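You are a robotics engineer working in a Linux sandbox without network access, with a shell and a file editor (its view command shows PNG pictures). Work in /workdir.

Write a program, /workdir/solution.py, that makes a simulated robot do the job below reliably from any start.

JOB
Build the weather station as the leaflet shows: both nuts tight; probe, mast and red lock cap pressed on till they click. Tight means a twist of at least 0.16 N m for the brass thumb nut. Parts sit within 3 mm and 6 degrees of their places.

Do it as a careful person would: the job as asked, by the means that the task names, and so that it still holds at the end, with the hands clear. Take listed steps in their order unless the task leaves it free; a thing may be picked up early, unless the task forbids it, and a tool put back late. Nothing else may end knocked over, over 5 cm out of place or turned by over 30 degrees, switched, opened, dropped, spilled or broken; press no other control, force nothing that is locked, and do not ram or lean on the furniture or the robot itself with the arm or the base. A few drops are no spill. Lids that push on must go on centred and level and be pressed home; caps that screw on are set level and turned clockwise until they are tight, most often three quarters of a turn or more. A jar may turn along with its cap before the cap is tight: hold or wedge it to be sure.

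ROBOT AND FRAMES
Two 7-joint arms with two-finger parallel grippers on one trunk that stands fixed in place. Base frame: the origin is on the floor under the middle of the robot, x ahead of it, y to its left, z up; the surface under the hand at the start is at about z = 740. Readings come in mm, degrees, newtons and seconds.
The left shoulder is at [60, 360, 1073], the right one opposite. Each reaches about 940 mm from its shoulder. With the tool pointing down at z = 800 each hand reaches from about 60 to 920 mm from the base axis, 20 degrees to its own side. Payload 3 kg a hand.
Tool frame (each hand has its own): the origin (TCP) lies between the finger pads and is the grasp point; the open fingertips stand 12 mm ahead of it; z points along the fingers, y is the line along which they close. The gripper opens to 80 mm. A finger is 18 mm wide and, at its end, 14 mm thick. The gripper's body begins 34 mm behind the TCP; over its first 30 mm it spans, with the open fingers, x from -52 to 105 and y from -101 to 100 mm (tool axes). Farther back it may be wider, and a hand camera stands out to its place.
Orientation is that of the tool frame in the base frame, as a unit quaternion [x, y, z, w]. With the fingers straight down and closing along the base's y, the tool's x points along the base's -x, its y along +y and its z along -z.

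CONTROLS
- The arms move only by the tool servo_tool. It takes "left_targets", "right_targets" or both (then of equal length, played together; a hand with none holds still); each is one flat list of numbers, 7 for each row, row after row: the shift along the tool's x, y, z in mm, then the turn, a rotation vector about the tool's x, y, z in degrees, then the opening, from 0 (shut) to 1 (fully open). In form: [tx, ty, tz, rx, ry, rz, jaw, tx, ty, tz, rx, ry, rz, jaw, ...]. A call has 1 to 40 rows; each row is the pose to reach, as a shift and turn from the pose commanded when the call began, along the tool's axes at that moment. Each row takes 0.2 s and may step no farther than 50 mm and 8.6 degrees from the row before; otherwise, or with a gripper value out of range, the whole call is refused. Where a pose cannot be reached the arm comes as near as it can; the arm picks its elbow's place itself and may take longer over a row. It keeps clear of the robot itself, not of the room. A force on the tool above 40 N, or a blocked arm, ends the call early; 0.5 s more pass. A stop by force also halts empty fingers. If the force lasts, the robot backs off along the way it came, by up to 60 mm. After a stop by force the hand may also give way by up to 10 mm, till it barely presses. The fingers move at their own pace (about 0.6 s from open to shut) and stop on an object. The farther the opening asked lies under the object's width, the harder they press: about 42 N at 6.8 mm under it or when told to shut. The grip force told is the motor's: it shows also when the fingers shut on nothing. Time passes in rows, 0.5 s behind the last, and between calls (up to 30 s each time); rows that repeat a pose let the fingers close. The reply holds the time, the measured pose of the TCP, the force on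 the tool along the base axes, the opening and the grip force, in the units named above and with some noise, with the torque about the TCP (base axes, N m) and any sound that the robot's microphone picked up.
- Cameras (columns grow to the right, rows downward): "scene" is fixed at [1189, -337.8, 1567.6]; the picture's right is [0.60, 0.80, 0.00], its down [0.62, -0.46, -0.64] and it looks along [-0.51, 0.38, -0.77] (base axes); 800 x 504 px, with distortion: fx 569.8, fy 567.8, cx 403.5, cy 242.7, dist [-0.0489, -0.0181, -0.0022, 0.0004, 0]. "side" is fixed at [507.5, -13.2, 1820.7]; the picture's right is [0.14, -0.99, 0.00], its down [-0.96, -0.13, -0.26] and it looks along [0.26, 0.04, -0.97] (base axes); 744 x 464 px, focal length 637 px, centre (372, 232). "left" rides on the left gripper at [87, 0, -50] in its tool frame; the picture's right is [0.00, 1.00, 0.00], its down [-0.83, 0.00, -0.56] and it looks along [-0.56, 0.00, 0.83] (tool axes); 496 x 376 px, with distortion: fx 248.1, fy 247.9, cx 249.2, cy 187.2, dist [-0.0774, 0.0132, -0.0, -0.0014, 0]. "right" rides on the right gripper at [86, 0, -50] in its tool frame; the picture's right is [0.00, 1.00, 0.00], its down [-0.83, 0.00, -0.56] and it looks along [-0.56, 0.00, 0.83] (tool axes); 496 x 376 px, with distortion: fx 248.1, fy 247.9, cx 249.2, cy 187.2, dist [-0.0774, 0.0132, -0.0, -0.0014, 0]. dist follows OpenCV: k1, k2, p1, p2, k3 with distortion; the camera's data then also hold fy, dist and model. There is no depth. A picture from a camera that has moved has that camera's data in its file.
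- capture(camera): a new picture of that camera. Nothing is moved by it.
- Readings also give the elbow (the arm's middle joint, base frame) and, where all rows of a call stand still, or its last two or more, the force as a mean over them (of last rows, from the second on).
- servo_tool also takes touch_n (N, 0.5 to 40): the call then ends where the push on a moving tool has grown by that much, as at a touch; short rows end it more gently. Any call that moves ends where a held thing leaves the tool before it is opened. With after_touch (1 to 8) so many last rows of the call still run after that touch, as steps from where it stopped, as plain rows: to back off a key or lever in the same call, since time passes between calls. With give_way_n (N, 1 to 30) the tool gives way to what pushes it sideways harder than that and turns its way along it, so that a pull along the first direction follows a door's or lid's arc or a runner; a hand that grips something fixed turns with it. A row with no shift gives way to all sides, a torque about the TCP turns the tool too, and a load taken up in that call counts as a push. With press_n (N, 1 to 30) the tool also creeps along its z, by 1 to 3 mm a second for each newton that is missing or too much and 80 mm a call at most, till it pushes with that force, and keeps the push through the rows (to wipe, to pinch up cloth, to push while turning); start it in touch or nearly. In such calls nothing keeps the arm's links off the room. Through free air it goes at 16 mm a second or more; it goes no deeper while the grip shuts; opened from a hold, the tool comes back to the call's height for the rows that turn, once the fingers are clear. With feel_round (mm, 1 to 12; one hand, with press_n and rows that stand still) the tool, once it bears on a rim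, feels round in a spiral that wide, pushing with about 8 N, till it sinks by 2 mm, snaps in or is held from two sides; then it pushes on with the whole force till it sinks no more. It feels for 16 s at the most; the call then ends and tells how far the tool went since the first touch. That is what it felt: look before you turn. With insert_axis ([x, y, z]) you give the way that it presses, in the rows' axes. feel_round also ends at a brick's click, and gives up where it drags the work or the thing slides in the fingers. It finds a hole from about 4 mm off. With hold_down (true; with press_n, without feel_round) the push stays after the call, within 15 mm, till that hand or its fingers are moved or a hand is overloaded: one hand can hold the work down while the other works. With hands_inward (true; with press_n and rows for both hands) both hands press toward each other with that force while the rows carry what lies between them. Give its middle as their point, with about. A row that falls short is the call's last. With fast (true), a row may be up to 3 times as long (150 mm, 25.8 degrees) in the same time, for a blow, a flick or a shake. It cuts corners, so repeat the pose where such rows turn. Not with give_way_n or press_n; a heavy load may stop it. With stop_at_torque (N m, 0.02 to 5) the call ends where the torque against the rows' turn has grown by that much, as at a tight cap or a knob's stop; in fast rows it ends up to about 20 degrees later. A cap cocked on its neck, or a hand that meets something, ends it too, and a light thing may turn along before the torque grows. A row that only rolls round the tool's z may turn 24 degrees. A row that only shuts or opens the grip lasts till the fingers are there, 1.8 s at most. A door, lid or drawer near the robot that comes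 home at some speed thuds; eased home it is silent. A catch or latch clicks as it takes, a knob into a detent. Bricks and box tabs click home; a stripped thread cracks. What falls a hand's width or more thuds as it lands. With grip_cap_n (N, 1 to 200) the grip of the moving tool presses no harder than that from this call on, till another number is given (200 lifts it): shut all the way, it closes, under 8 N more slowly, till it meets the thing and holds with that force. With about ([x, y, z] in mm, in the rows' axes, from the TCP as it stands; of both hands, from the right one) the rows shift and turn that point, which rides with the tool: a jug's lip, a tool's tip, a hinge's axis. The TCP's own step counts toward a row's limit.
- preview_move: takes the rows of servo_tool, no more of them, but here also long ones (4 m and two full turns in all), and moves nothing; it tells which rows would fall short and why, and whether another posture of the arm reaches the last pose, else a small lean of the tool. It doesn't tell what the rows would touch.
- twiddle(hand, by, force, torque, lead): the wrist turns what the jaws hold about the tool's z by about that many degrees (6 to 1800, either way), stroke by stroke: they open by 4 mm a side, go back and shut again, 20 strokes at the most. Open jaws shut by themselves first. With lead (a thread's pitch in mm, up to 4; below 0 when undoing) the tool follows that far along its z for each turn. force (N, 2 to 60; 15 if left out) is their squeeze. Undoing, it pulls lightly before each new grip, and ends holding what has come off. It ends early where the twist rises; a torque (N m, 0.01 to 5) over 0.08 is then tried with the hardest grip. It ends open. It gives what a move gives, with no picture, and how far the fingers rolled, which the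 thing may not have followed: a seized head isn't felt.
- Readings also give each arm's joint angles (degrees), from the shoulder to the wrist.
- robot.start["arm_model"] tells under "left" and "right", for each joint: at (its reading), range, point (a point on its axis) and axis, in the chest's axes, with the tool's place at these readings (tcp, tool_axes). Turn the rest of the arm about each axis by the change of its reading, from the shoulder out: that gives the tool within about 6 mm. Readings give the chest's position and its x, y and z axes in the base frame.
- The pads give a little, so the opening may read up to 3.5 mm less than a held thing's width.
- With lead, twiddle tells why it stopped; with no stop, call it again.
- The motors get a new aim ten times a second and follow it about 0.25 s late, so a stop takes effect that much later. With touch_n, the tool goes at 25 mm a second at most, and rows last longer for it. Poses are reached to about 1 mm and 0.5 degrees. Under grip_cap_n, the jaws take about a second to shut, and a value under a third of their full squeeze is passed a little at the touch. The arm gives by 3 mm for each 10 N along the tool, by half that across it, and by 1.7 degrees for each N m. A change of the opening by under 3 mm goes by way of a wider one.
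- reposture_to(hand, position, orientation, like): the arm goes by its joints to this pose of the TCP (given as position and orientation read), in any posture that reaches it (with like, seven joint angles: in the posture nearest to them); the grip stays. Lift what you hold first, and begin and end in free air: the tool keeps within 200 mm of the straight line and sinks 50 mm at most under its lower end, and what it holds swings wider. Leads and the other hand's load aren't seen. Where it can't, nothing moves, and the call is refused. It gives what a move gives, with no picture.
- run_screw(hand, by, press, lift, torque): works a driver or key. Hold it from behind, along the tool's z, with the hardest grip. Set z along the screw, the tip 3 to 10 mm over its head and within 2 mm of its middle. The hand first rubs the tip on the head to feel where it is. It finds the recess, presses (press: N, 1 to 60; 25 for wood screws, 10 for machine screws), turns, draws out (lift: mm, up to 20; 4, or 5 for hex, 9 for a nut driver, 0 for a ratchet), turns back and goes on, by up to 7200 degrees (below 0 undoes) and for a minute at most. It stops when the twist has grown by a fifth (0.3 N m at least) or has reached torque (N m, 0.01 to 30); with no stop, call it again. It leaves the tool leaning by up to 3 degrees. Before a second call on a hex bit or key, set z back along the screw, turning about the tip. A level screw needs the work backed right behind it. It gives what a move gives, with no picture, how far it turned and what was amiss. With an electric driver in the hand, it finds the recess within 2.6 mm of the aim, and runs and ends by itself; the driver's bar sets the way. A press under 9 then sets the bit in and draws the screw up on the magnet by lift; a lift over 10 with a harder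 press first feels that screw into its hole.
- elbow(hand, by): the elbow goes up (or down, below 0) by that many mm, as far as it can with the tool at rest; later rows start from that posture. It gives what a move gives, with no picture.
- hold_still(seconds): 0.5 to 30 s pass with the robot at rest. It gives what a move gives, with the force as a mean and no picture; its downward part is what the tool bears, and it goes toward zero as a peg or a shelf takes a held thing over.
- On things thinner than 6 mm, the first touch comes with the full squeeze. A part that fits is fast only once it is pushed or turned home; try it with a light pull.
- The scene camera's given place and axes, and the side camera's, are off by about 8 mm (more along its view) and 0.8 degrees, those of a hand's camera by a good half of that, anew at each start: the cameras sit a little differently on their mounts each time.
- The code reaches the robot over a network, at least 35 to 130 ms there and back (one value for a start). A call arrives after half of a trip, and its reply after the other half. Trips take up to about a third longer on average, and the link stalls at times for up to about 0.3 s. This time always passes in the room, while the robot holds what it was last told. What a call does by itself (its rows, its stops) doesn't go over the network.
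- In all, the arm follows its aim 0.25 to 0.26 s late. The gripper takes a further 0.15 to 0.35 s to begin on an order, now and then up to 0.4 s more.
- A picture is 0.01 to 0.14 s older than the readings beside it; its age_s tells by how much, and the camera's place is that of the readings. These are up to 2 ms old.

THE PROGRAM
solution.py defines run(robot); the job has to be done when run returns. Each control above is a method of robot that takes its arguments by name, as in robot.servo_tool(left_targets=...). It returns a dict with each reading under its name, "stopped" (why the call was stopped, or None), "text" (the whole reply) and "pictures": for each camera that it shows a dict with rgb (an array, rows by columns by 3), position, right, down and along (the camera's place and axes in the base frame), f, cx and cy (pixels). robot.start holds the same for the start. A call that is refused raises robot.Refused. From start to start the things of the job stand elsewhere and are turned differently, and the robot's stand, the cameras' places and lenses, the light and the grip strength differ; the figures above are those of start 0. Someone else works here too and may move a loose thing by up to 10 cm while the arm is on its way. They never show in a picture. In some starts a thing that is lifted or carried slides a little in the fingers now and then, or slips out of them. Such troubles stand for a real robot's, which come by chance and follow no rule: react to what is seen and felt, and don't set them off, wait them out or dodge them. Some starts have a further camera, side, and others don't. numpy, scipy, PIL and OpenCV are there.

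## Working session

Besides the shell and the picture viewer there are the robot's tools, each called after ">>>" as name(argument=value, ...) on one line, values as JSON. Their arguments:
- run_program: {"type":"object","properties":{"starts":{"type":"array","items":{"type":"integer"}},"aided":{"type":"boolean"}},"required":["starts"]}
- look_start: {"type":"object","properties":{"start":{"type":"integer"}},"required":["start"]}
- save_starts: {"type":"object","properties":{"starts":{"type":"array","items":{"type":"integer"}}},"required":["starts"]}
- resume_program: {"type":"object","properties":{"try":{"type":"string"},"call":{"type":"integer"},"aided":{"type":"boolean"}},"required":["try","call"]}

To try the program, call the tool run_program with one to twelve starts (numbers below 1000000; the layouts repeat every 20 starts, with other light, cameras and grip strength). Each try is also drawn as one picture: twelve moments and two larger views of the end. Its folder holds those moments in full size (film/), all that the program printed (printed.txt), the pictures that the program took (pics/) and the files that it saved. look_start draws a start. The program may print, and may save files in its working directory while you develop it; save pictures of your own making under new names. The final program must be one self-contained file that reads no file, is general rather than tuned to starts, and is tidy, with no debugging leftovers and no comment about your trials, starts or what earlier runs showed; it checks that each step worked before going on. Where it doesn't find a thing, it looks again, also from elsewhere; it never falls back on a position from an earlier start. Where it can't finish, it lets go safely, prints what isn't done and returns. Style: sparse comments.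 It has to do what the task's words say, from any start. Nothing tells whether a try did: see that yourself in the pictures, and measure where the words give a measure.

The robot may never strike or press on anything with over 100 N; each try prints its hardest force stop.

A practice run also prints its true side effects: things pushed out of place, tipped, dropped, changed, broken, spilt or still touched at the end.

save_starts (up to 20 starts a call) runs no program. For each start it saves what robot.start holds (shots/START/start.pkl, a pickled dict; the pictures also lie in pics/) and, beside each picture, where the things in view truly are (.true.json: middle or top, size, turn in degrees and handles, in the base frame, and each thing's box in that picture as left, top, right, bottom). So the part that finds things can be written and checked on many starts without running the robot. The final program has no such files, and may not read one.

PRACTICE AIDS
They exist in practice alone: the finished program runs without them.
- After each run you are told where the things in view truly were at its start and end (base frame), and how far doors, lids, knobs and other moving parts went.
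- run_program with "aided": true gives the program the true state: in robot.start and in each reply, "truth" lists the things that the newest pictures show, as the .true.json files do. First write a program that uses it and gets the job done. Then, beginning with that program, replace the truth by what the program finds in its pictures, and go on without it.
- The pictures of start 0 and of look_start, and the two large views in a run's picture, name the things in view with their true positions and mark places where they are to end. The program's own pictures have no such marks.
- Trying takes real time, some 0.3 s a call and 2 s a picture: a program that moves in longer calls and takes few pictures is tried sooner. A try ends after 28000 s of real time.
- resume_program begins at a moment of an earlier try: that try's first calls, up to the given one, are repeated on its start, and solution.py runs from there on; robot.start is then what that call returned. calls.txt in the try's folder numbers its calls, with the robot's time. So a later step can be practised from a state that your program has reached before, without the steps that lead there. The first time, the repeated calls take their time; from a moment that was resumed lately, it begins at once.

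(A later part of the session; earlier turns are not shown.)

View /tmp/cup.png

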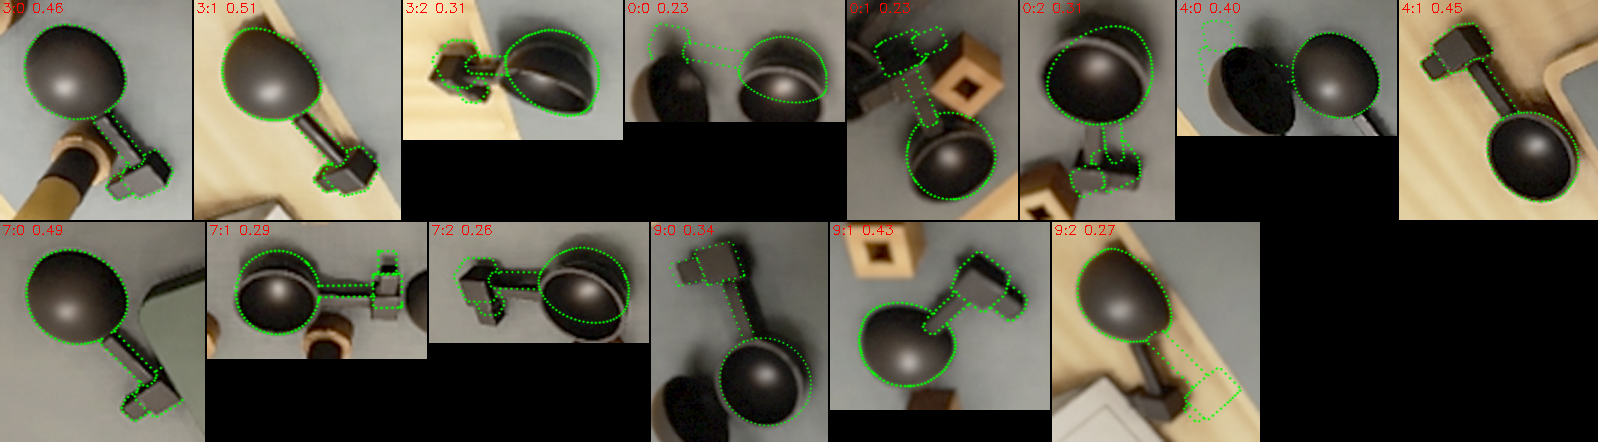

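```bash
cd /workdir; ls; wc -l src/*.py; cat build.py; cat src/a_geom.py src/b_kit.py
```

```text
build.py
dev
lg.sh
lib_dev.py
mont.py
pics
runs
shots
show.sh
solution.py
src
src_015
start0
  185 src/a_geom.py
  112 src/b_kit.py
  410 src/c_view.py
  142 src/d_arm.py
  139 src/e_plan.py
  374 src/f_job.py
   32 src/z_dev.py
 1394 total
import glob,sys,re
final=len(sys.argv)>1 and sys.argv[1]=='final'
s=''
for f in sorted(glob.glob('/workdir/src/*.py')):
    if final and 'z_dev' in f: continue
    s+=open(f).read()
if final: s=''.join(l for l in s.splitlines(True) if not l.rstrip().endswith('# DEV')).rstrip()+'\n'
compile(s,'solution.py','exec')
open('/workdir/solution.py','w').write(s); print(len(s.splitlines()),'lines')
"""Builds the weather station: probe, louvre plates, roof, nuts, mast, bearing, hub, cups and cap.

The hand cameras are calibrated on the kit itself, and parts are found by fitting their outlines
to the pictures. Lengths are in mm, angles in degrees, poses are 4x4 matrices.
"""
import collections
import copy
import functools
import itertools

import cv2
import numpy as np
from numpy.linalg import inv, norm
from scipy.optimize import least_squares
from scipy.spatial import ConvexHull
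from scipy.spatial.transform import Rotation

UP = np.array([0.0, 0.0, 1.0])


class Trouble(Exception):
    """A step did not work out."""


# ---------------------------------------------------------------- geometry

def frame(shift=(0, 0, 0), turn=(0, 0, 0)):
    pose = np.eye(4)
    pose[:3, :3] = Rotation.from_rotvec(turn, degrees=True).as_matrix()
    pose[:3, 3] = shift
    return pose


def at(x=0.0, y=0.0, z=0.0, yaw=0.0):
    return frame((x, y, z), (0, 0, yaw))


def tool_pose(position, yaw=0.0, lean=0.0):
    """Fingers down, then leant towards the heading yaw; the camera trails behind."""
    return at(*position, yaw) @ frame(turn=(0, 180 - lean, 0))


def moved(pose, points):
    return points @ pose[:3, :3].T + pose[:3, 3]


def nudged(pose, shift=(0, 0, 0), turn=(0, 0, 0)):
    """The pose shifted, and turned about its own origin, along the base axes."""
    result = frame(pose[:3, 3] + shift, turn)
    result[:3, :3] = result[:3, :3] @ pose[:3, :3]
    return result


def turn_of(pose):
    return Rotation.from_matrix(pose[:3, :3]).as_rotvec(degrees=True)


def yaw_of(pose):
    return np.degrees(np.arctan2(pose[1, 0] - pose[0, 1], pose[0, 0] + pose[1, 1]))


def tilt_of(pose):
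    return np.degrees(np.arccos(np.clip(pose[2, 2], -1, 1)))


def wrap(angle, period=360.0):
    return (angle + period / 2) % period - period / 2


def unit(vector):
    return vector / (norm(vector) + 1e-9)


def across(vector, axis):
    return vector - axis * (vector @ axis)


def apart(a, b):
    """A distance between poses that counts a degree as a millimetre."""
    return norm(a[:3, 3] - b[:3, 3]) + np.degrees(np.arccos(np.clip(((a * b)[:3, :3].sum() - 1) / 2, -1, 1)))


def circle(radius, z, x=0.0, y=0.0):
    n = 4 * int(np.clip(2.5 + radius / 3, 3, 8))
    a = np.arange(n) * 2 * np.pi / n
    radius = radius / (1 - (np.pi / n) ** 2 / 3)
    return np.c_[x + radius * np.cos(a), y + radius * np.sin(a), np.full(n, z)]


def rounded(length, width, radius, z):
    ring = circle(radius, z)
    signs = [(1, 1), (-1, 1), (-1, -1), (1, -1)]
    quarter = len(ring) // 4
    return np.vstack([np.roll(ring, -i * quarter, 0)[:quarter + 1]
                      + [sx * (length / 2 - radius), sy * (width / 2 - radius), 0]
                      for i, (sx, sy) in enumerate(signs)])


def lathe(*profile, x=0.0):
    return np.vstack([circle(radius, z, x) for radius, z in profile])


def box(xs, ys, zs):
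    return np.stack(np.meshgrid(xs, ys, zs, indexing='ij'), -1).reshape(-1, 3).astype(float)


def along(a, b, pitch=2.5):
    """Samples of the segment from a to b: point, direction and the length each stands for."""
    length = norm(b - a)
    n = int(np.ceil(length / pitch))
    return [[*(a + (b - a) * (i + 0.5) / n), *((b - a) / length), length / n] for i in range(n)]


class Solid:
    """A convex piece, with samples of its edges and its skin."""

    def __init__(self, points, colour=None, drawn=True):
        hull = ConvexHull(points)
        normals = hull.equations[:, :3]
        self.colour = colour
        self.planes = np.unique(hull.equations.round(5), axis=0)
        self.middle = (points.min(0) + points.max(0)) / 2
        self.radius = norm(points - self.middle, axis=1).max()
        self.edges = np.array([
            [*sample, *normals[i], *normals[j]]
            for i, corners in enumerate(hull.simplices) for k, j in enumerate(hull.neighbors[i])
            if drawn and j > i and normals[i] @ normals[j] < 0.9999
            for sample in along(*points[np.delete(corners, k)])]).reshape(-1, 13)
        a, b, c = points[hull.simplices].transpose(1, 0, 2)
        area = np.cumsum(norm(np.cross(b - a, c - a), axis=1)) / 2
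        count = np.arange(int(area[-1] / 9) + 8) + 0.5
        face = np.searchsorted(area, count / len(count) * area[-1])
        u, v = np.sqrt(count * 0.7549 % 1)[:, None], (count * 0.5698 % 1)[:, None]
        self.skin = a[face] * (1 - u) + b[face] * u * (1 - v) + c[face] * u * v
        self.normals = normals[face]
        self.cloud = np.vstack([self.skin, points[hull.vertices]])

    def gap(self, points):
        return (points @ self.planes[:, :3].T + self.planes[:, 3]).max(1)

    def hides(self, points, eye, margin):
        start = points @ self.planes[:, :3].T + self.planes[:, 3] - margin
        rate = self.planes[:, :3] @ eye + self.planes[:, 3] - margin - start
        rate[np.abs(rate) < 1e-9] = 1e-9
        cut = -start / rate
        return np.where(rate < 0, cut, 0).max(1).clip(0) < np.where(rate > 0, cut, 1).min(1).clip(None, 1)


class Shape:
    """Convex pieces, and the lines that show on them (rims of holes and the like)."""

    def __init__(self, solids, marks=()):
        self.solids = solids
        self.cloud = np.vstack([s.cloud for s in solids])
        self.middle = (self.cloud.min(0) + self.cloud.max(0)) / 2
        self.radius = norm(self.cloud - self.middle, axis=1).max()
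        self.middles = np.array([s.middle for s in solids])
        self.radii = np.array([s.radius for s in solids])
        self.edges = np.vstack([s.edges for s in solids])
        self.marks = np.array([sample for loop in marks for a, b in zip(loop, np.roll(loop, -1, 0))
                               for sample in along(a, b)]).reshape(-1, 7)

    def outline(self, eye):
        sight = eye - self.edges[:, :3]
        rim = (sight * self.edges[:, 7:10]).sum(1) * (sight * self.edges[:, 10:]).sum(1) < 0
        return np.vstack([self.edges[rim, :7], self.marks])

    def hides(self, points, eye, margin):
        hidden = np.zeros(len(points), bool)
        sight = points - eye
        towards = self.middles - eye
        aside = (towards ** 2).sum(1) - (sight @ towards.T) ** 2 / (sight ** 2).sum(1)[:, None]
        for solid, near in zip(self.solids, (aside < (self.radii + 2) ** 2).T):
            if near.any():
                hidden[near] |= solid.hides(points[near], eye, margin)
        return hidden

    def gap(self, points):
        least = 30.0
        for solid in self.solids:
            near = points[norm(points - solid.middle, axis=1) < solid.radius + least]
            if len(near):
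                least = min(least, solid.gap(near).min())
        return least


# ---------------------------------------------------------------- the kit and the hand

SPAN = 42.0         # rods, either side of the foot's middle
ROD_TOP = 139.0
SOCKET_RADIUS = 17.8
RODS = (-SPAN, SPAN)
THIRDS = (0, 120, -120)


def cup_bowl():
    rings = np.vstack([circle(17.8 * np.cos(a), 17.8 * np.sin(a)) for a in np.radians([0, 18, 36, 54, 72, 86])])
    return moved(frame((46.5, -6.1, 7), (-90, 0, 0)), rings)


def hub_socket(angle):
    square = np.array([(1, 1, 0), (-1, 1, 0), (-1, -1, 0), (1, -1, 0)]) * 4.05
    return moved(at(yaw=angle) @ at(SOCKET_RADIUS, 0, 12), square)


def louvre():
    return np.vstack([rounded(129.6, 57.8, 28.8, 0), rounded(129.6, 57.8, 28.8, 7.5), rounded(119, 47, 23.4, 12)])


SHAPES = {
    'foot': Shape(
        [Solid(np.vstack([rounded(149, 84.4, 9.6, z) for z in (0, 14)]), 'green', drawn=False),
         Solid(lathe((7.9, 14), (7.9, 28)))]
        + [Solid(lathe((2.9, 30), (2.9, ROD_TOP - 1), (1.8, ROD_TOP), x=x)) for x in RODS]
        + [Solid(lathe((6.5, 14), (6.5, 30), x=x), drawn=False) for x in RODS],
        [rounded(148.6, 84.2, 9.4, 14), circle(3.3, 28)]),
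    'plate': Shape([Solid(louvre(), 'white')] + [Solid(lathe((7, 12), (7, 17), x=x), drawn=False) for x in RODS],
                   [circle(12.8, z) for z in (0, 12)] + [circle(3.7, z, x) for x in RODS for z in (0, 17)]),
    'roof': Shape([Solid(louvre(), 'teal')],
                  [circle(radius, z, x) for radius, x in ((5.1, 0), (3.6, -SPAN), (3.6, SPAN)) for z in (0, 12)]),
    'nut': Shape([Solid(lathe((11.1, 0), (11.1, 13.3)), 'brass')], [circle(11.05, 13.3), circle(3.85, 13.3)]),
    'probe': Shape([Solid(lathe((7.6, 0), (7.6, 19.6)), 'black'),
                    Solid(lathe((7.5, 19.6), (7.5, 39.7), (4.9, 44)), 'brass'),
                    Solid(lathe((1.75, -12), (1.75, 0)))]),
    'mast': Shape([Solid(lathe((8.8, 0), (8.8, 40)), 'steel'),
                   Solid(lathe((3.6, 40), (3.6, 61.7))),
                   Solid(lathe((2.3, 61.7), (2.3, 69), (1.7, 70))),
                   Solid(lathe((4.5, -10), (4.5, 0)))]),
    'bearing': Shape([Solid(lathe((11, 0), (11, 7)), 'seal')], [circle(radius, 7) for radius in (4, 5.8, 9.34)]),
    'hub': Shape([Solid(lathe((25.7, 0), (25.7, 12)), 'orange')], [circle(4, 12)] + [hub_socket(a) for a in THIRDS]),
    'cup': Shape([Solid(box((-5.8, 5.8), (-5.8, 5.8), (0, 14)), 'black'),
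                  Solid(box((5.8, 30), (-2.6, 2.6), (4.8, 9.4)), 'black'),
                  Solid(cup_bowl(), 'black'),
                  Solid(box((-3.65, 3.65), (-3.65, 3.65), (-10, 0)), 'black')]),
    'cap': Shape([Solid(lathe((7.55, 0), (7.55, 19.6), (5.2, 24)), 'red')]),
}

HOLDERS = {
    'probe': Shape([Solid(lathe((11, -14), (11, 0)), 'wood')]),
    'mast': Shape([Solid(lathe((12.9, -12), (12.9, 0)), 'wood')]),
    'bearing': Shape([Solid(box((-5.5, 5.5), (-16, 16), (-6, 0)), 'wood')]),
    'cup': Shape([Solid(box((-9.1, 9.1), (-9.1, 9.1), (-18, 0)), 'wood')]),
}

HOLDER_HEIGHT = {'probe': 14, 'mast': 12, 'bearing': 6, 'cup': 18}
BOARD = Shape([Solid(box((-420, 420), (-150, 150), (-9, 0)), drawn=False)], [rounded(828, 288, 5, 0)])
REVERSIBLE = {'nut': 13.3, 'bearing': 7, 'hub': 12}     # either side may be up; their thickness
COUNT = {'roof': 1, 'plate': 5, 'foot': 1, 'hub': 1, 'cup': 3, 'cap': 1, 'bearing': 1, 'probe': 1, 'mast': 1, 'nut': 2}
PERIOD = {'foot': 180, 'plate': 180, 'roof': 180, 'hub': 120, 'cup': 360}     # the others are round

# Each colour is a measure of log(red / green), log(green / blue) and log brightness, taken
# relative to the mat, with the least value that a part of that colour shows.
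COLOURS = {
    'white': (lambda a, b, v: v - 2 * np.maximum(b - 0.15, 0) - 2 * np.abs(a - 0.05), -0.9),
    'teal': (lambda a, b, v: -a, 0.3),
    'green': (lambda a, b, v: 4 * np.maximum(0.2 - np.abs(a + 0.2), 0), 0.1),
    'brass': (lambda a, b, v: b - 2 * np.maximum(a - 0.45, 0) + 2 * np.maximum(v - 0.5, 0), 0.25),
    'seal': (lambda a, b, v: a - b, 0.08),
    'red': (lambda a, b, v: a - b, 0.4),
    'orange': (lambda a, b, v: a + b / 2, 0.4),
    'black': (lambda a, b, v: -v, 0.2),
    'steel': (lambda a, b, v: 2 * np.minimum(a, 0.2) + np.minimum(-v, 0.5) - np.maximum(b - 0.4, 0), -0.6),
    'wood': (lambda a, b, v: a + b, 0.2),
}

FINGER = Shape([Solid(box((-9, 9), (0, 14), (-6, 12)), drawn=False),
                Solid(np.vstack([box((-9, 9), (9, 15.5), (-6,)), box((-10.5, 10.5), (18, 26.5), (-23, -36))]),
                      drawn=False)])
PALM = Shape([Solid(np.vstack([box((-20, 20), (-101, 101), (-34,)), box((-27, 27), (-103, 103), (-67,)),
                               box((-32, 32), (-103, 103), (-105,))]), drawn=False),
              Solid(box((-52, -20), (-17, 17), (-45, -80)), drawn=False),
              Solid(box((72, 105), (-15, 15), (-34, -66)), drawn=False),
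              Solid(np.vstack([box((25, 35), (-8, 8), (-78, -92)), box((80, 95), (-8, 8), (-55, -68))]), drawn=False),
              Solid(lathe((50, -100), (55, -260)), drawn=False)])


def finger_poses(tool, opening):
    return [tool @ at(0, opening / 2), tool @ at(0, -opening / 2, 0, 180)]


class Part:
    def __init__(self, kind, pose, shape=None):
        self.kind = kind
        self.pose = pose
        self.shape = shape or SHAPES[kind]

    @property
    def position(self):
        return self.pose[:3, 3]

    def cloud(self):
        return moved(self.pose, self.shape.cloud)


def holder_of(part):
    return Part('holder', at(*part.position, yaw_of(part.pose)), HOLDERS[part.kind])
```

```bash
cd /workdir; cat src/c_view.py
```

```text
# ---------------------------------------------------------------- pictures

def camera_pose(picture):
    pose = frame(picture['position'])
    axes = np.array([picture['right'], picture['down'], picture['along']]).T
    pose[:3, :3] = Rotation.from_matrix(axes).as_matrix()
    return pose


class Camera:
    """A hand camera: its given mount, and the correction found by calibration."""

    def __init__(self, mount):
        self.mount = mount
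        self.grey = None
        self.correct(np.zeros(9))

    def correct(self, fix):
        self.fix = fix      # shift, turn, then cx, cy and f
        self.offset = frame(fix[:3], fix[3:6])


class View:
    def __init__(self, picture, camera, tool, opening):
        self.camera = camera
        self.tool = tool
        self.given = tool @ camera.mount
        self.fingers = [Part('finger', pose, FINGER) for pose in finger_poses(self.tool, opening)]
        self.focal = np.array([picture['f'], picture.get('fy', picture['f'])], float)
        self.centre = np.array([picture['cx'], picture['cy']]) - 0.5
        self.dist = np.array(picture.get('dist', [0] * 5), float)
        self.rgb = cv2.GaussianBlur(np.asarray(picture['rgb'], np.float32), (0, 0), 0.7)
        self.size = np.array(self.rgb.shape[1::-1])
        if camera.grey is None:
            camera.grey = np.median(self.rgb[50:240, 60:-60].reshape(-1, 3), 0)
        soft = np.log(cv2.GaussianBlur(self.rgb, (0, 0), 0.6) + 20)
        gx, gy = (cv2.Sobel(soft, -1, dx, 1 - dx) / 8 for dx in (1, 0))
        xx, yy, xy = (gx * gx).sum(2), (gy * gy).sum(2), (gx * gy).sum(2)
        scale = cv2.dilate(xx + yy, np.ones((5, 5))) + 0.04 ** 2
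        self.grain = np.dstack([xx - yy, 2 * xy]) / scale[..., None]

    @property
    def pose(self):
        return self.given @ self.camera.offset

    @property
    def eye(self):
        return self.pose[:3, 3]

    def project(self, points):
        pose, fix = self.pose, self.camera.fix
        local = (points - pose[:3, 3]) @ pose[:3, :3]
        depth = np.maximum(local[..., 2], 1)
        x, y = (local[..., 0] / depth).clip(-2, 2), (local[..., 1] / depth).clip(-2, 2)
        k1, k2, p1, p2, _ = self.dist
        r2 = np.minimum(x * x + y * y, 2.5)
        gain = 1 + k1 * r2 + k2 * r2 * r2
        flat = np.stack([x * gain + 2 * p1 * x * y + p2 * (r2 + 2 * x * x),
                         y * gain + 2 * p2 * x * y + p1 * (r2 + 2 * y * y)], -1)
        return flat * (self.focal + fix[8]) + self.centre + fix[6:8]

    def sample(self, image, pixels):
        columns, rows = np.rint(pixels).astype(int).clip(0, self.size - 1).T
        return image[rows.T, columns.T]

    def tint(self, colour, pixels):
        logs = np.log(self.sample(self.rgb, pixels) / self.camera.grey + 0.08)
        return COLOURS[colour][0](logs[..., 0] - logs[..., 1], logs[..., 1] - logs[..., 2], logs.max(-1))

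    def sees(self, points, things=()):
        """Which points lie in the picture, behind neither the hand nor the things."""
        pixels = self.project(points)
        eye = self.eye
        seen = ((pixels > 4) & (pixels < self.size - [5, 16])).all(1)
        seen &= (points - eye) @ self.pose[:3, 2] > 15
        if not seen.any():
            return seen
        blockers = self.fingers + list(things)
        sight = points[seen] - eye
        towards = np.array([moved(thing.pose, thing.shape.middle) for thing in blockers]) - eye
        aside = (towards ** 2).sum(1) - ((sight @ towards.T) ** 2 / (sight ** 2).sum(1)[:, None]).max(0)
        for thing, squared in zip(blockers, aside):
            if squared < (thing.shape.radius + 2) ** 2:
                back = inv(thing.pose)
                margin = 1.5 if thing.kind == 'finger' else -0.4
                seen[seen] = ~thing.shape.hides(moved(back, points[seen]), moved(back, eye), margin)
        return seen

    def outline(self, part, things=()):
        """The part's visible edge points, their normals in the picture and their lengths in pixels."""
        edges = part.shape.outline(moved(inv(part.pose), self.eye))
        points = moved(part.pose, edges[:, :3])
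        seen = self.sees(points, [part] + [t for t in things if t is not part])
        points, edges = points[seen], edges[seen]
        run = (self.project(points + 0.1 * edges[:, 3:6] @ part.pose[:3, :3].T) - self.project(points)) * 10
        length = norm(run, axis=1) + 1e-9
        return points, run[:, ::-1] * [1, -1] / length[:, None], length * edges[:, 6]

    def edge_match(self, points, normals, weights):
        """How well edges of the picture run along the points; these may come in batches."""
        double = np.c_[normals[:, 0] ** 2 - normals[:, 1] ** 2, 2 * normals[:, 0] * normals[:, 1]]
        match = (self.sample(self.grain, self.project(points)) * double).sum(-1)
        return match @ weights

    def blurred_without(self, things):
        """A copy for a rough search, less the edges that the known things explain."""
        known = np.zeros(self.grain.shape[:2], np.uint8)
        for thing in things:
            for pixel in np.rint(self.project(self.outline(thing, things)[0])).astype(int):
                cv2.circle(known, pixel.tolist(), 2, 1, -1)
        twin = copy.copy(self)
        twin.grain = cv2.GaussianBlur(self.grain * (1 - 0.8 * known[..., None]), (0, 0), 1.5)
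        return twin

    def find_edges(self, pixels, normals, reach):
        """The distance along each normal to the best edge within reach, and its contrast."""
        steps = np.arange(-np.ceil(reach) - 1.5, np.ceil(reach) + 1.6, 0.5)
        line = (pixels[:, None] + normals[:, None] * steps[:, None]).astype(np.float32)
        profile = cv2.remap(self.rgb, line[..., 0], line[..., 1], cv2.INTER_CUBIC,
                            borderMode=cv2.BORDER_REPLICATE)
        slope = norm(profile[:, 2:] - profile[:, :-2], axis=2)
        left, mid, right = slope[:, :-2], slope[:, 1:-1], slope[:, 2:]
        steps = steps[2:-2]
        contrast = mid * ((mid >= left) & (mid > right)) / (profile[:, 2:-2].mean(2) + 20)
        best = np.arange(len(pixels)), np.argmax(np.sqrt(contrast) * np.exp(-0.5 * (steps / reach) ** 2), 1)
        bend = np.minimum(left[best] - 2 * mid[best] + right[best], -1e-6)
        return steps[best[1]] + (0.25 * (left[best] - right[best]) / bend).clip(-0.5, 0.5), contrast[best]


FLAT = np.eye(6)[[0, 1, 5]]     # freedoms: shifts in mm, then turns in degrees, along the base axes
SLIDE = np.eye(6)[:2]
FREE = np.eye(6)
FIX_SPREAD = np.array([6, 6, 6, 0.7, 0.7, 0.7, 1.5, 1.5, 1.0])


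class Body:
    """Parts that move as one during a fit; each row of freedoms is a motion of one expected spread."""

    def __init__(self, parts, freedoms):
        self.parts = parts
        self.freedoms = np.asarray(freedoms, float).reshape(-1, 6)
        self.travel = np.zeros(len(self.freedoms))

    def step(self, amounts):
        self.travel += amounts
        motion = amounts @ self.freedoms
        change = nudged(self.parts[0].pose, motion[:3], motion[3:]) @ inv(self.parts[0].pose)
        for part in self.parts:
            part.pose = change @ part.pose


def fit(views, bodies, things=(), reaches=(3, 2, 1.5, 1.5), camera=None, rise=0.0):
    """Moves the bodies until their outlines lie on the pictures' edges; returns the share that do.

    With a camera, its correction is fitted as well, and the bodies' common height within about rise.
    """
    ends = np.cumsum([0] + [len(body.freedoms) for body in bodies])
    share = 0.0
    for reach in reaches:
        rows, misses, weights = [], [], []
        for view, (i, body) in itertools.product(views, enumerate(bodies)):
            for part in body.parts:
                points, normals, lengths = view.outline(part, things)
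                if len(points) < 4:
                    continue
                pixels = view.project(points)
                miss, contrast = view.find_edges(pixels, normals, reach)
                pull = np.stack([((view.project(points + 0.05 * axis) - pixels) * normals).sum(1) * 20
                                 for axis in np.eye(3)], 1)
                swing = np.radians(np.cross(points - body.parts[0].position, pull))
                row = np.zeros((len(points), ends[-1] + (10 if camera else 0)))
                row[:, ends[i]:ends[i + 1]] = np.c_[pull, swing] @ body.freedoms.T
                if camera:
                    axes = view.pose[:3, :3]
                    zoom = ((pixels - view.centre) / view.focal * normals).sum(1)
                    row[:, -10:-1] = FIX_SPREAD * np.c_[
                        -pull @ axes, -np.radians(np.cross(points - view.eye, pull)) @ axes, normals, zoom]
                    row[:, -1] = pull[:, 2] * rise
                rows.append(row)
                misses.append(np.where(contrast > 0.04, miss, 99))
                weights.append(np.c_[lengths, np.minimum(lengths, 3) * np.minimum(contrast / 0.2, 1)])
        if not rows:
            return 0.0
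        rows, misses, (lengths, weights) = np.vstack(rows), np.concatenate(misses), np.vstack(weights).T
        prior = np.concatenate([body.travel for body in bodies]
                               + ([camera.fix / FIX_SPREAD, [0]] if camera else []))
        step = np.zeros(len(prior))
        for _ in range(6):
            trust = weights / (1 + ((misses - rows @ step) / (0.2 + reach / 4)) ** 2) ** 2
            step = np.linalg.solve(rows.T @ (rows * trust[:, None]) + np.eye(len(step)),
                                   rows.T @ (trust * misses) - prior)
        for i, body in enumerate(bodies):
            body.step(step[ends[i]:ends[i + 1]])
        if camera:
            camera.correct(camera.fix + step[-10:-1] * FIX_SPREAD)
            for part in (part for body in bodies for part in body.parts):
                part.pose = nudged(part.pose, step[-1] * rise * UP)
        share = lengths @ (np.abs(misses - rows @ step) < 1.0) / lengths.sum()
    return share


def hunt(views, parts, span, things=(), pitch=1.0, yaws=(0,), plane=None, heights=(0,)):
    """Slides and turns the parts in the plane to where their outlines match best; returns the match."""
    plane = at(*parts[0].position) if plane is None else plane
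    steps = np.arange(-span, span + pitch / 2, pitch)
    shifts = box(steps, steps, heights) @ plane[:3, :3].T
    start = [part.pose for part in parts]
    best, best_change = -1.0, np.eye(4)
    for yaw in yaws:
        change = plane @ at(yaw=yaw) @ inv(plane)
        for part, pose in zip(parts, start):
            part.pose = change @ pose
        match, length = np.zeros(len(shifts)), 0.0
        for view in views:
            points, normals, lengths = map(np.concatenate, zip(*[view.outline(p, [*parts, *things]) for p in parts]))
            if lengths.sum() > 25:
                some = slice(None, None, 1 + len(points) // 120)
                weights = lengths[some] * lengths.sum() / lengths[some].sum()
                match += view.edge_match(points[some] + shifts[:, None], normals[some], weights)
                length += lengths.sum()
        if length and match.max() / length > best:
            best, best_change = match.max() / length, frame(shifts[match.argmax()]) @ change
    for part, pose in zip(parts, start):
        part.pose = best_change @ pose
    return best


def calibrate(camera, views, parts, rise):
    """Corrects the camera's mount from views of the same parts; returns the change in their height."""
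    sightings = []
    for view, (i, part) in itertools.product(views, enumerate(parts)):
        middle = moved(part.pose, part.shape.middle)
        trial = Part(part.kind, part.pose)
        if view.sees(middle[None])[0] and hunt([view], [trial], 20) > 0.35:
            sightings.append((view, i, middle, view.project(moved(trial.pose, part.shape.middle))))
    if len(sightings) < 8:
        raise Trouble('too few parts in view to calibrate the camera')

    def misses(x):
        camera.correct(np.r_[x[:3], np.zeros(6)])
        shifts = np.c_[x[4:].reshape(-1, 2), np.full(len(parts), x[3] * rise / 8)]
        return np.concatenate([view.project(middle + shifts[i]) - pixel for view, i, middle, pixel in sightings]
                              + [x / 8])

    height = parts[0].position[2]
    x = least_squares(misses, np.zeros(4 + 2 * len(parts)), loss='soft_l1').x
    x = least_squares(misses, x, loss='cauchy').x
    camera.correct(np.r_[x[:3], np.zeros(6)])
    for part, shift in zip(parts, x[4:].reshape(-1, 2)):
        part.pose = nudged(part.pose, (*shift, x[3] * rise / 8))
    share = fit(views, [Body([part], FLAT * 5) for part in parts], parts, (4, 3, 2, 1.5, 1.5), camera, rise)
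    if share < 0.5:
        raise Trouble('the camera could not be calibrated')
    return parts[0].position[2] - height


def likeness(views, parts, things=()):
    """How well the pictures show the parts where they are posed, 0 to 1; None if they are out of sight."""
    matched = length = 0.0
    tints = {}
    for view, part in itertools.product(views, parts):
        points, normals, lengths = view.outline(part, [*parts, *things])
        matched += view.edge_match(points, normals, lengths) if len(points) else 0
        length += lengths.sum()
        for solid in (solid for solid in part.shape.solids if solid.colour):
            some = slice(None, None, 1 + len(solid.skin) // 120)
            points = moved(part.pose, solid.skin[some])
            sight = view.eye - points
            points = points[(solid.normals[some] @ part.pose[:3, :3].T * sight).sum(1) > 0.5 * norm(sight, axis=1)]
            points = points[view.sees(points, [*parts, *things])]
            tints.setdefault(solid.colour, []).extend(view.tint(solid.colour, view.project(points)))
    if length < 40:
        return None
    if any(len(values) > 4 and np.percentile(values, 60) < COLOURS[colour][1] for colour, values in tints.items()):
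        return 0.0
    return matched / length


def spots(view, part, middle, reach, things, count):
    """Poses about middle, turned and slid from the part's, where its colour stands out in its shape."""
    colour = part.shape.solids[0].colour
    pieces = [moved(part.pose, s.cloud) - part.position for s in part.shape.solids if s.colour == colour]
    whole = np.vstack(pieces)
    pitch = np.clip(part.shape.radius / 14, 2, 4)
    half = int(norm(whole[:, :2], axis=1).max() / pitch) + 5
    aim = (view.eye + 180 * view.pose[:3, 2])[:2]
    low, high = np.maximum(np.subtract(middle, reach), aim - 190), np.minimum(np.add(middle, reach), aim + 190)
    if (low >= high).any():
        return []
    xs, ys = (np.arange(a - half * pitch, b + half * pitch, pitch) for a, b in zip(low, high))
    grid = box(xs, ys, (part.position[2] + whole[:, 2].mean(),))
    seen = view.sees(grid + (grid - view.eye) / 2, things).reshape(len(xs), -1).astype(np.float32)
    tint = view.tint(colour, view.project(grid)).reshape(seen.shape).astype(np.float32) * seen
    if tilt_of(part.pose) % 175 > 5:
        yaws = np.arange(0, 360, 10)
    else:
        yaws = np.arange(0, 1 if part.kind == 'hub' else PERIOD.get(part.kind, 1), 10)
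    scores = []
    for yaw in yaws:
        inside = np.zeros((2 * half + 1,) * 2, np.float32)
        for piece in pieces:
            corners = np.rint(moved(at(yaw=yaw), piece)[:, 1::-1] / pitch).astype(np.int32) + half
            cv2.fillConvexPoly(inside, cv2.convexHull(corners), 1)
        means = []
        for mask in (inside, cv2.dilate(inside, np.ones((7, 7))) - inside):
            total, cover = (cv2.filter2D(image, -1, mask / mask.sum(), borderType=cv2.BORDER_CONSTANT)
                            for image in (tint, seen))
            means.append(np.where(cover > 0.3, total / (np.abs(cover) + 1e-6), np.nan))
        scores.append(np.nan_to_num(means[0] - means[1]))
    score, turn = np.max(scores, 0), np.argmax(scores, 0)
    score[:half] = score[-half:] = score[:, :half] = score[:, -half:] = 0
    poses = []
    while len(poses) < count and score.max() > 0.1:
        i, j = np.unravel_index(score.argmax(), score.shape)
        poses.append(at(xs[i], ys[j], 0, yaws[turn[i, j]]) @ at(*-part.position[:2]) @ part.pose)
        score[np.hypot(xs[:, None] - xs[i], ys - ys[j]) < max(16, 0.8 * np.ptp(whole, axis=0)[:2].min())] = 0
    return poses


def overlaps(part, things):
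    core = moved(part.pose, np.vstack([part.shape.middles[:1], part.shape.cloud[::4]]))
    return any(thing.shape.gap(moved(inv(thing.pose), core)) < -2.5 for thing in things)


def find(views, kind, rest, middle, reach, things, count=1):
    """Candidates (likeness, part) for count parts of that kind lying as rest does, best first."""
    in_holder = kind in HOLDERS and kind != 'bearing' and tilt_of(rest) < 5
    found = []
    for view in views:
        sure = [part for score, part in found if score > 0.35]
        if len(sure) >= count:
            break
        for pose in spots(view, Part(kind, rest), middle, reach, [*things, *sure], count - len(sure) + 2):
            parts = [Part(kind, pose)]
            parts += [holder_of(parts[0])] if in_holder else []
            if kind == 'hub':
                hunt([view], parts, 6, things, yaws=range(0, 120, 5))
            elif kind in PERIOD or tilt_of(rest) > 5:
                hunt([view], parts, 9, things, 1.5, range(-9, 10, 3))
            else:
                hunt([view], parts, 20 if in_holder else 3 if kind == 'bearing' else 8, things)
            if (likeness([view], parts, things) or 0) > 0.15:
                fit(views, [Body(parts, FLAT * 4)], things, (3, 1.5))
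                score = likeness(views, parts, things) or 0.0
                rivals = [item for item in found if overlaps(parts[0], [item[1]])]
                if score > max([0.15] + [item[0] for item in rivals]) and not overlaps(parts[0], things):
                    found = [item for item in found if item not in rivals] + [(score, parts[0])]
    return sorted(found, key=lambda item: -item[0])



def resting_poses(kind):
    """The ways in which a part lies on a level surface at height 0."""
    turns = {'plate': (0, 180), 'roof': (0, 180), 'cup': (90, -90), 'hub': (0,), 'probe': (90,), 'mast': (90, 0),
             'cap': (0, 90, 180)}.get(kind, (0, 90))
    poses = [frame(turn=(angle, 0, 0) if kind in PERIOD else (0, angle, 0)) for angle in turns]
    return [nudged(pose, -moved(pose, SHAPES[kind].cloud)[:, 2].min() * UP) for pose in poses]


def turned(part, turn):
    """The part's pose after a turn about its middle, along its own axes."""
    return part.pose @ frame(part.shape.middle, turn) @ frame(-part.shape.middle)


def tumble(views, part, things):
    """Tips and shifts the part, in ever smaller steps, for as long as its outline matches better."""
    best = hunt(views, [part], 12, things, 2.4, heights=np.arange(-12, 25, 3))
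    axes = np.eye(3)[:3 if part.kind in PERIOD else 2]
    for angle in np.array([1, 1, 0.5, 0.5, 0.25]) * min(28, 900 / part.shape.radius):
        for axis in axes:
            trials = [Part(part.kind, turned(part, axis * angle * way)) for way in (1, -1)]
            for trial in trials:
                score = hunt(views, [trial], 4, things, 2, heights=np.arange(-8, 9, 2))
                if score > best:
                    best, part.pose = score, trial.pose
    return best


def tidy_pose(part):
    """Of the poses that a symmetric part cannot be told apart in, the one that is easiest to plan with."""
    pose = part.pose
    if part.kind in REVERSIBLE and pose[2, 2] < 0:
        pose = pose @ frame((0, 0, REVERSIBLE[part.kind]), (180, 0, 0))
    if part.kind not in PERIOD:
        pose = pose @ at(yaw=np.degrees(np.arctan2(pose[2, 1], pose[2, 0])))
    return pose


def find_fallen(views, kind, middle, reach, levels, things, guesses=()):
    """The (likeness, part) that best shows a part of that kind lying in any way about middle."""
    rough = [view.blurred_without(things) for view in views]
    starts = [Part(kind, pose) for pose in guesses]
    for view, rest, level in itertools.product(views, resting_poses(kind), levels):
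        starts += [Part(kind, pose) for pose in spots(view, Part(kind, nudged(rest, level * UP)), middle, reach, things, 3)]
    if kind in ('probe', 'mast', 'cap'):
        starts += [Part(kind, turned(part, (180, 0, 0))) for part in starts if abs(part.pose[2, 2]) < 0.5]
    scored = [(hunt(rough, [part], 12, things, 3, heights=(-8, 0, 8, 16)), part) for part in starts]
    tried, found = [], [(0.0, None)]
    for score, part in sorted(scored, key=lambda item: -item[0]):
        if len(tried) < 8 and all(apart(part.pose, pose) > 25 for pose in tried):
            tried.append(part.pose)
            t = tumble(rough, part, things)
            part.pose = tidy_pose(part)
            fit(views, [Body([part], FREE * [3, 3, 3, 6, 6, 6])], things)
            part.pose = tidy_pose(part)
            if part.cloud()[:, 2].min() > min(levels) - 13 and not overlaps(part, things):
                found.append((likeness(views, [part], things) or 0.0, part))
            say('    try', round(score, 2), round(t, 2), round(likeness(views, [part], things) or 0, 2), moved(part.pose, part.shape.middle).round(), round(tilt_of(part.pose)), found[-1][1] is part)  # DEV
    return max(found, key=lambda item: item[0])
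```

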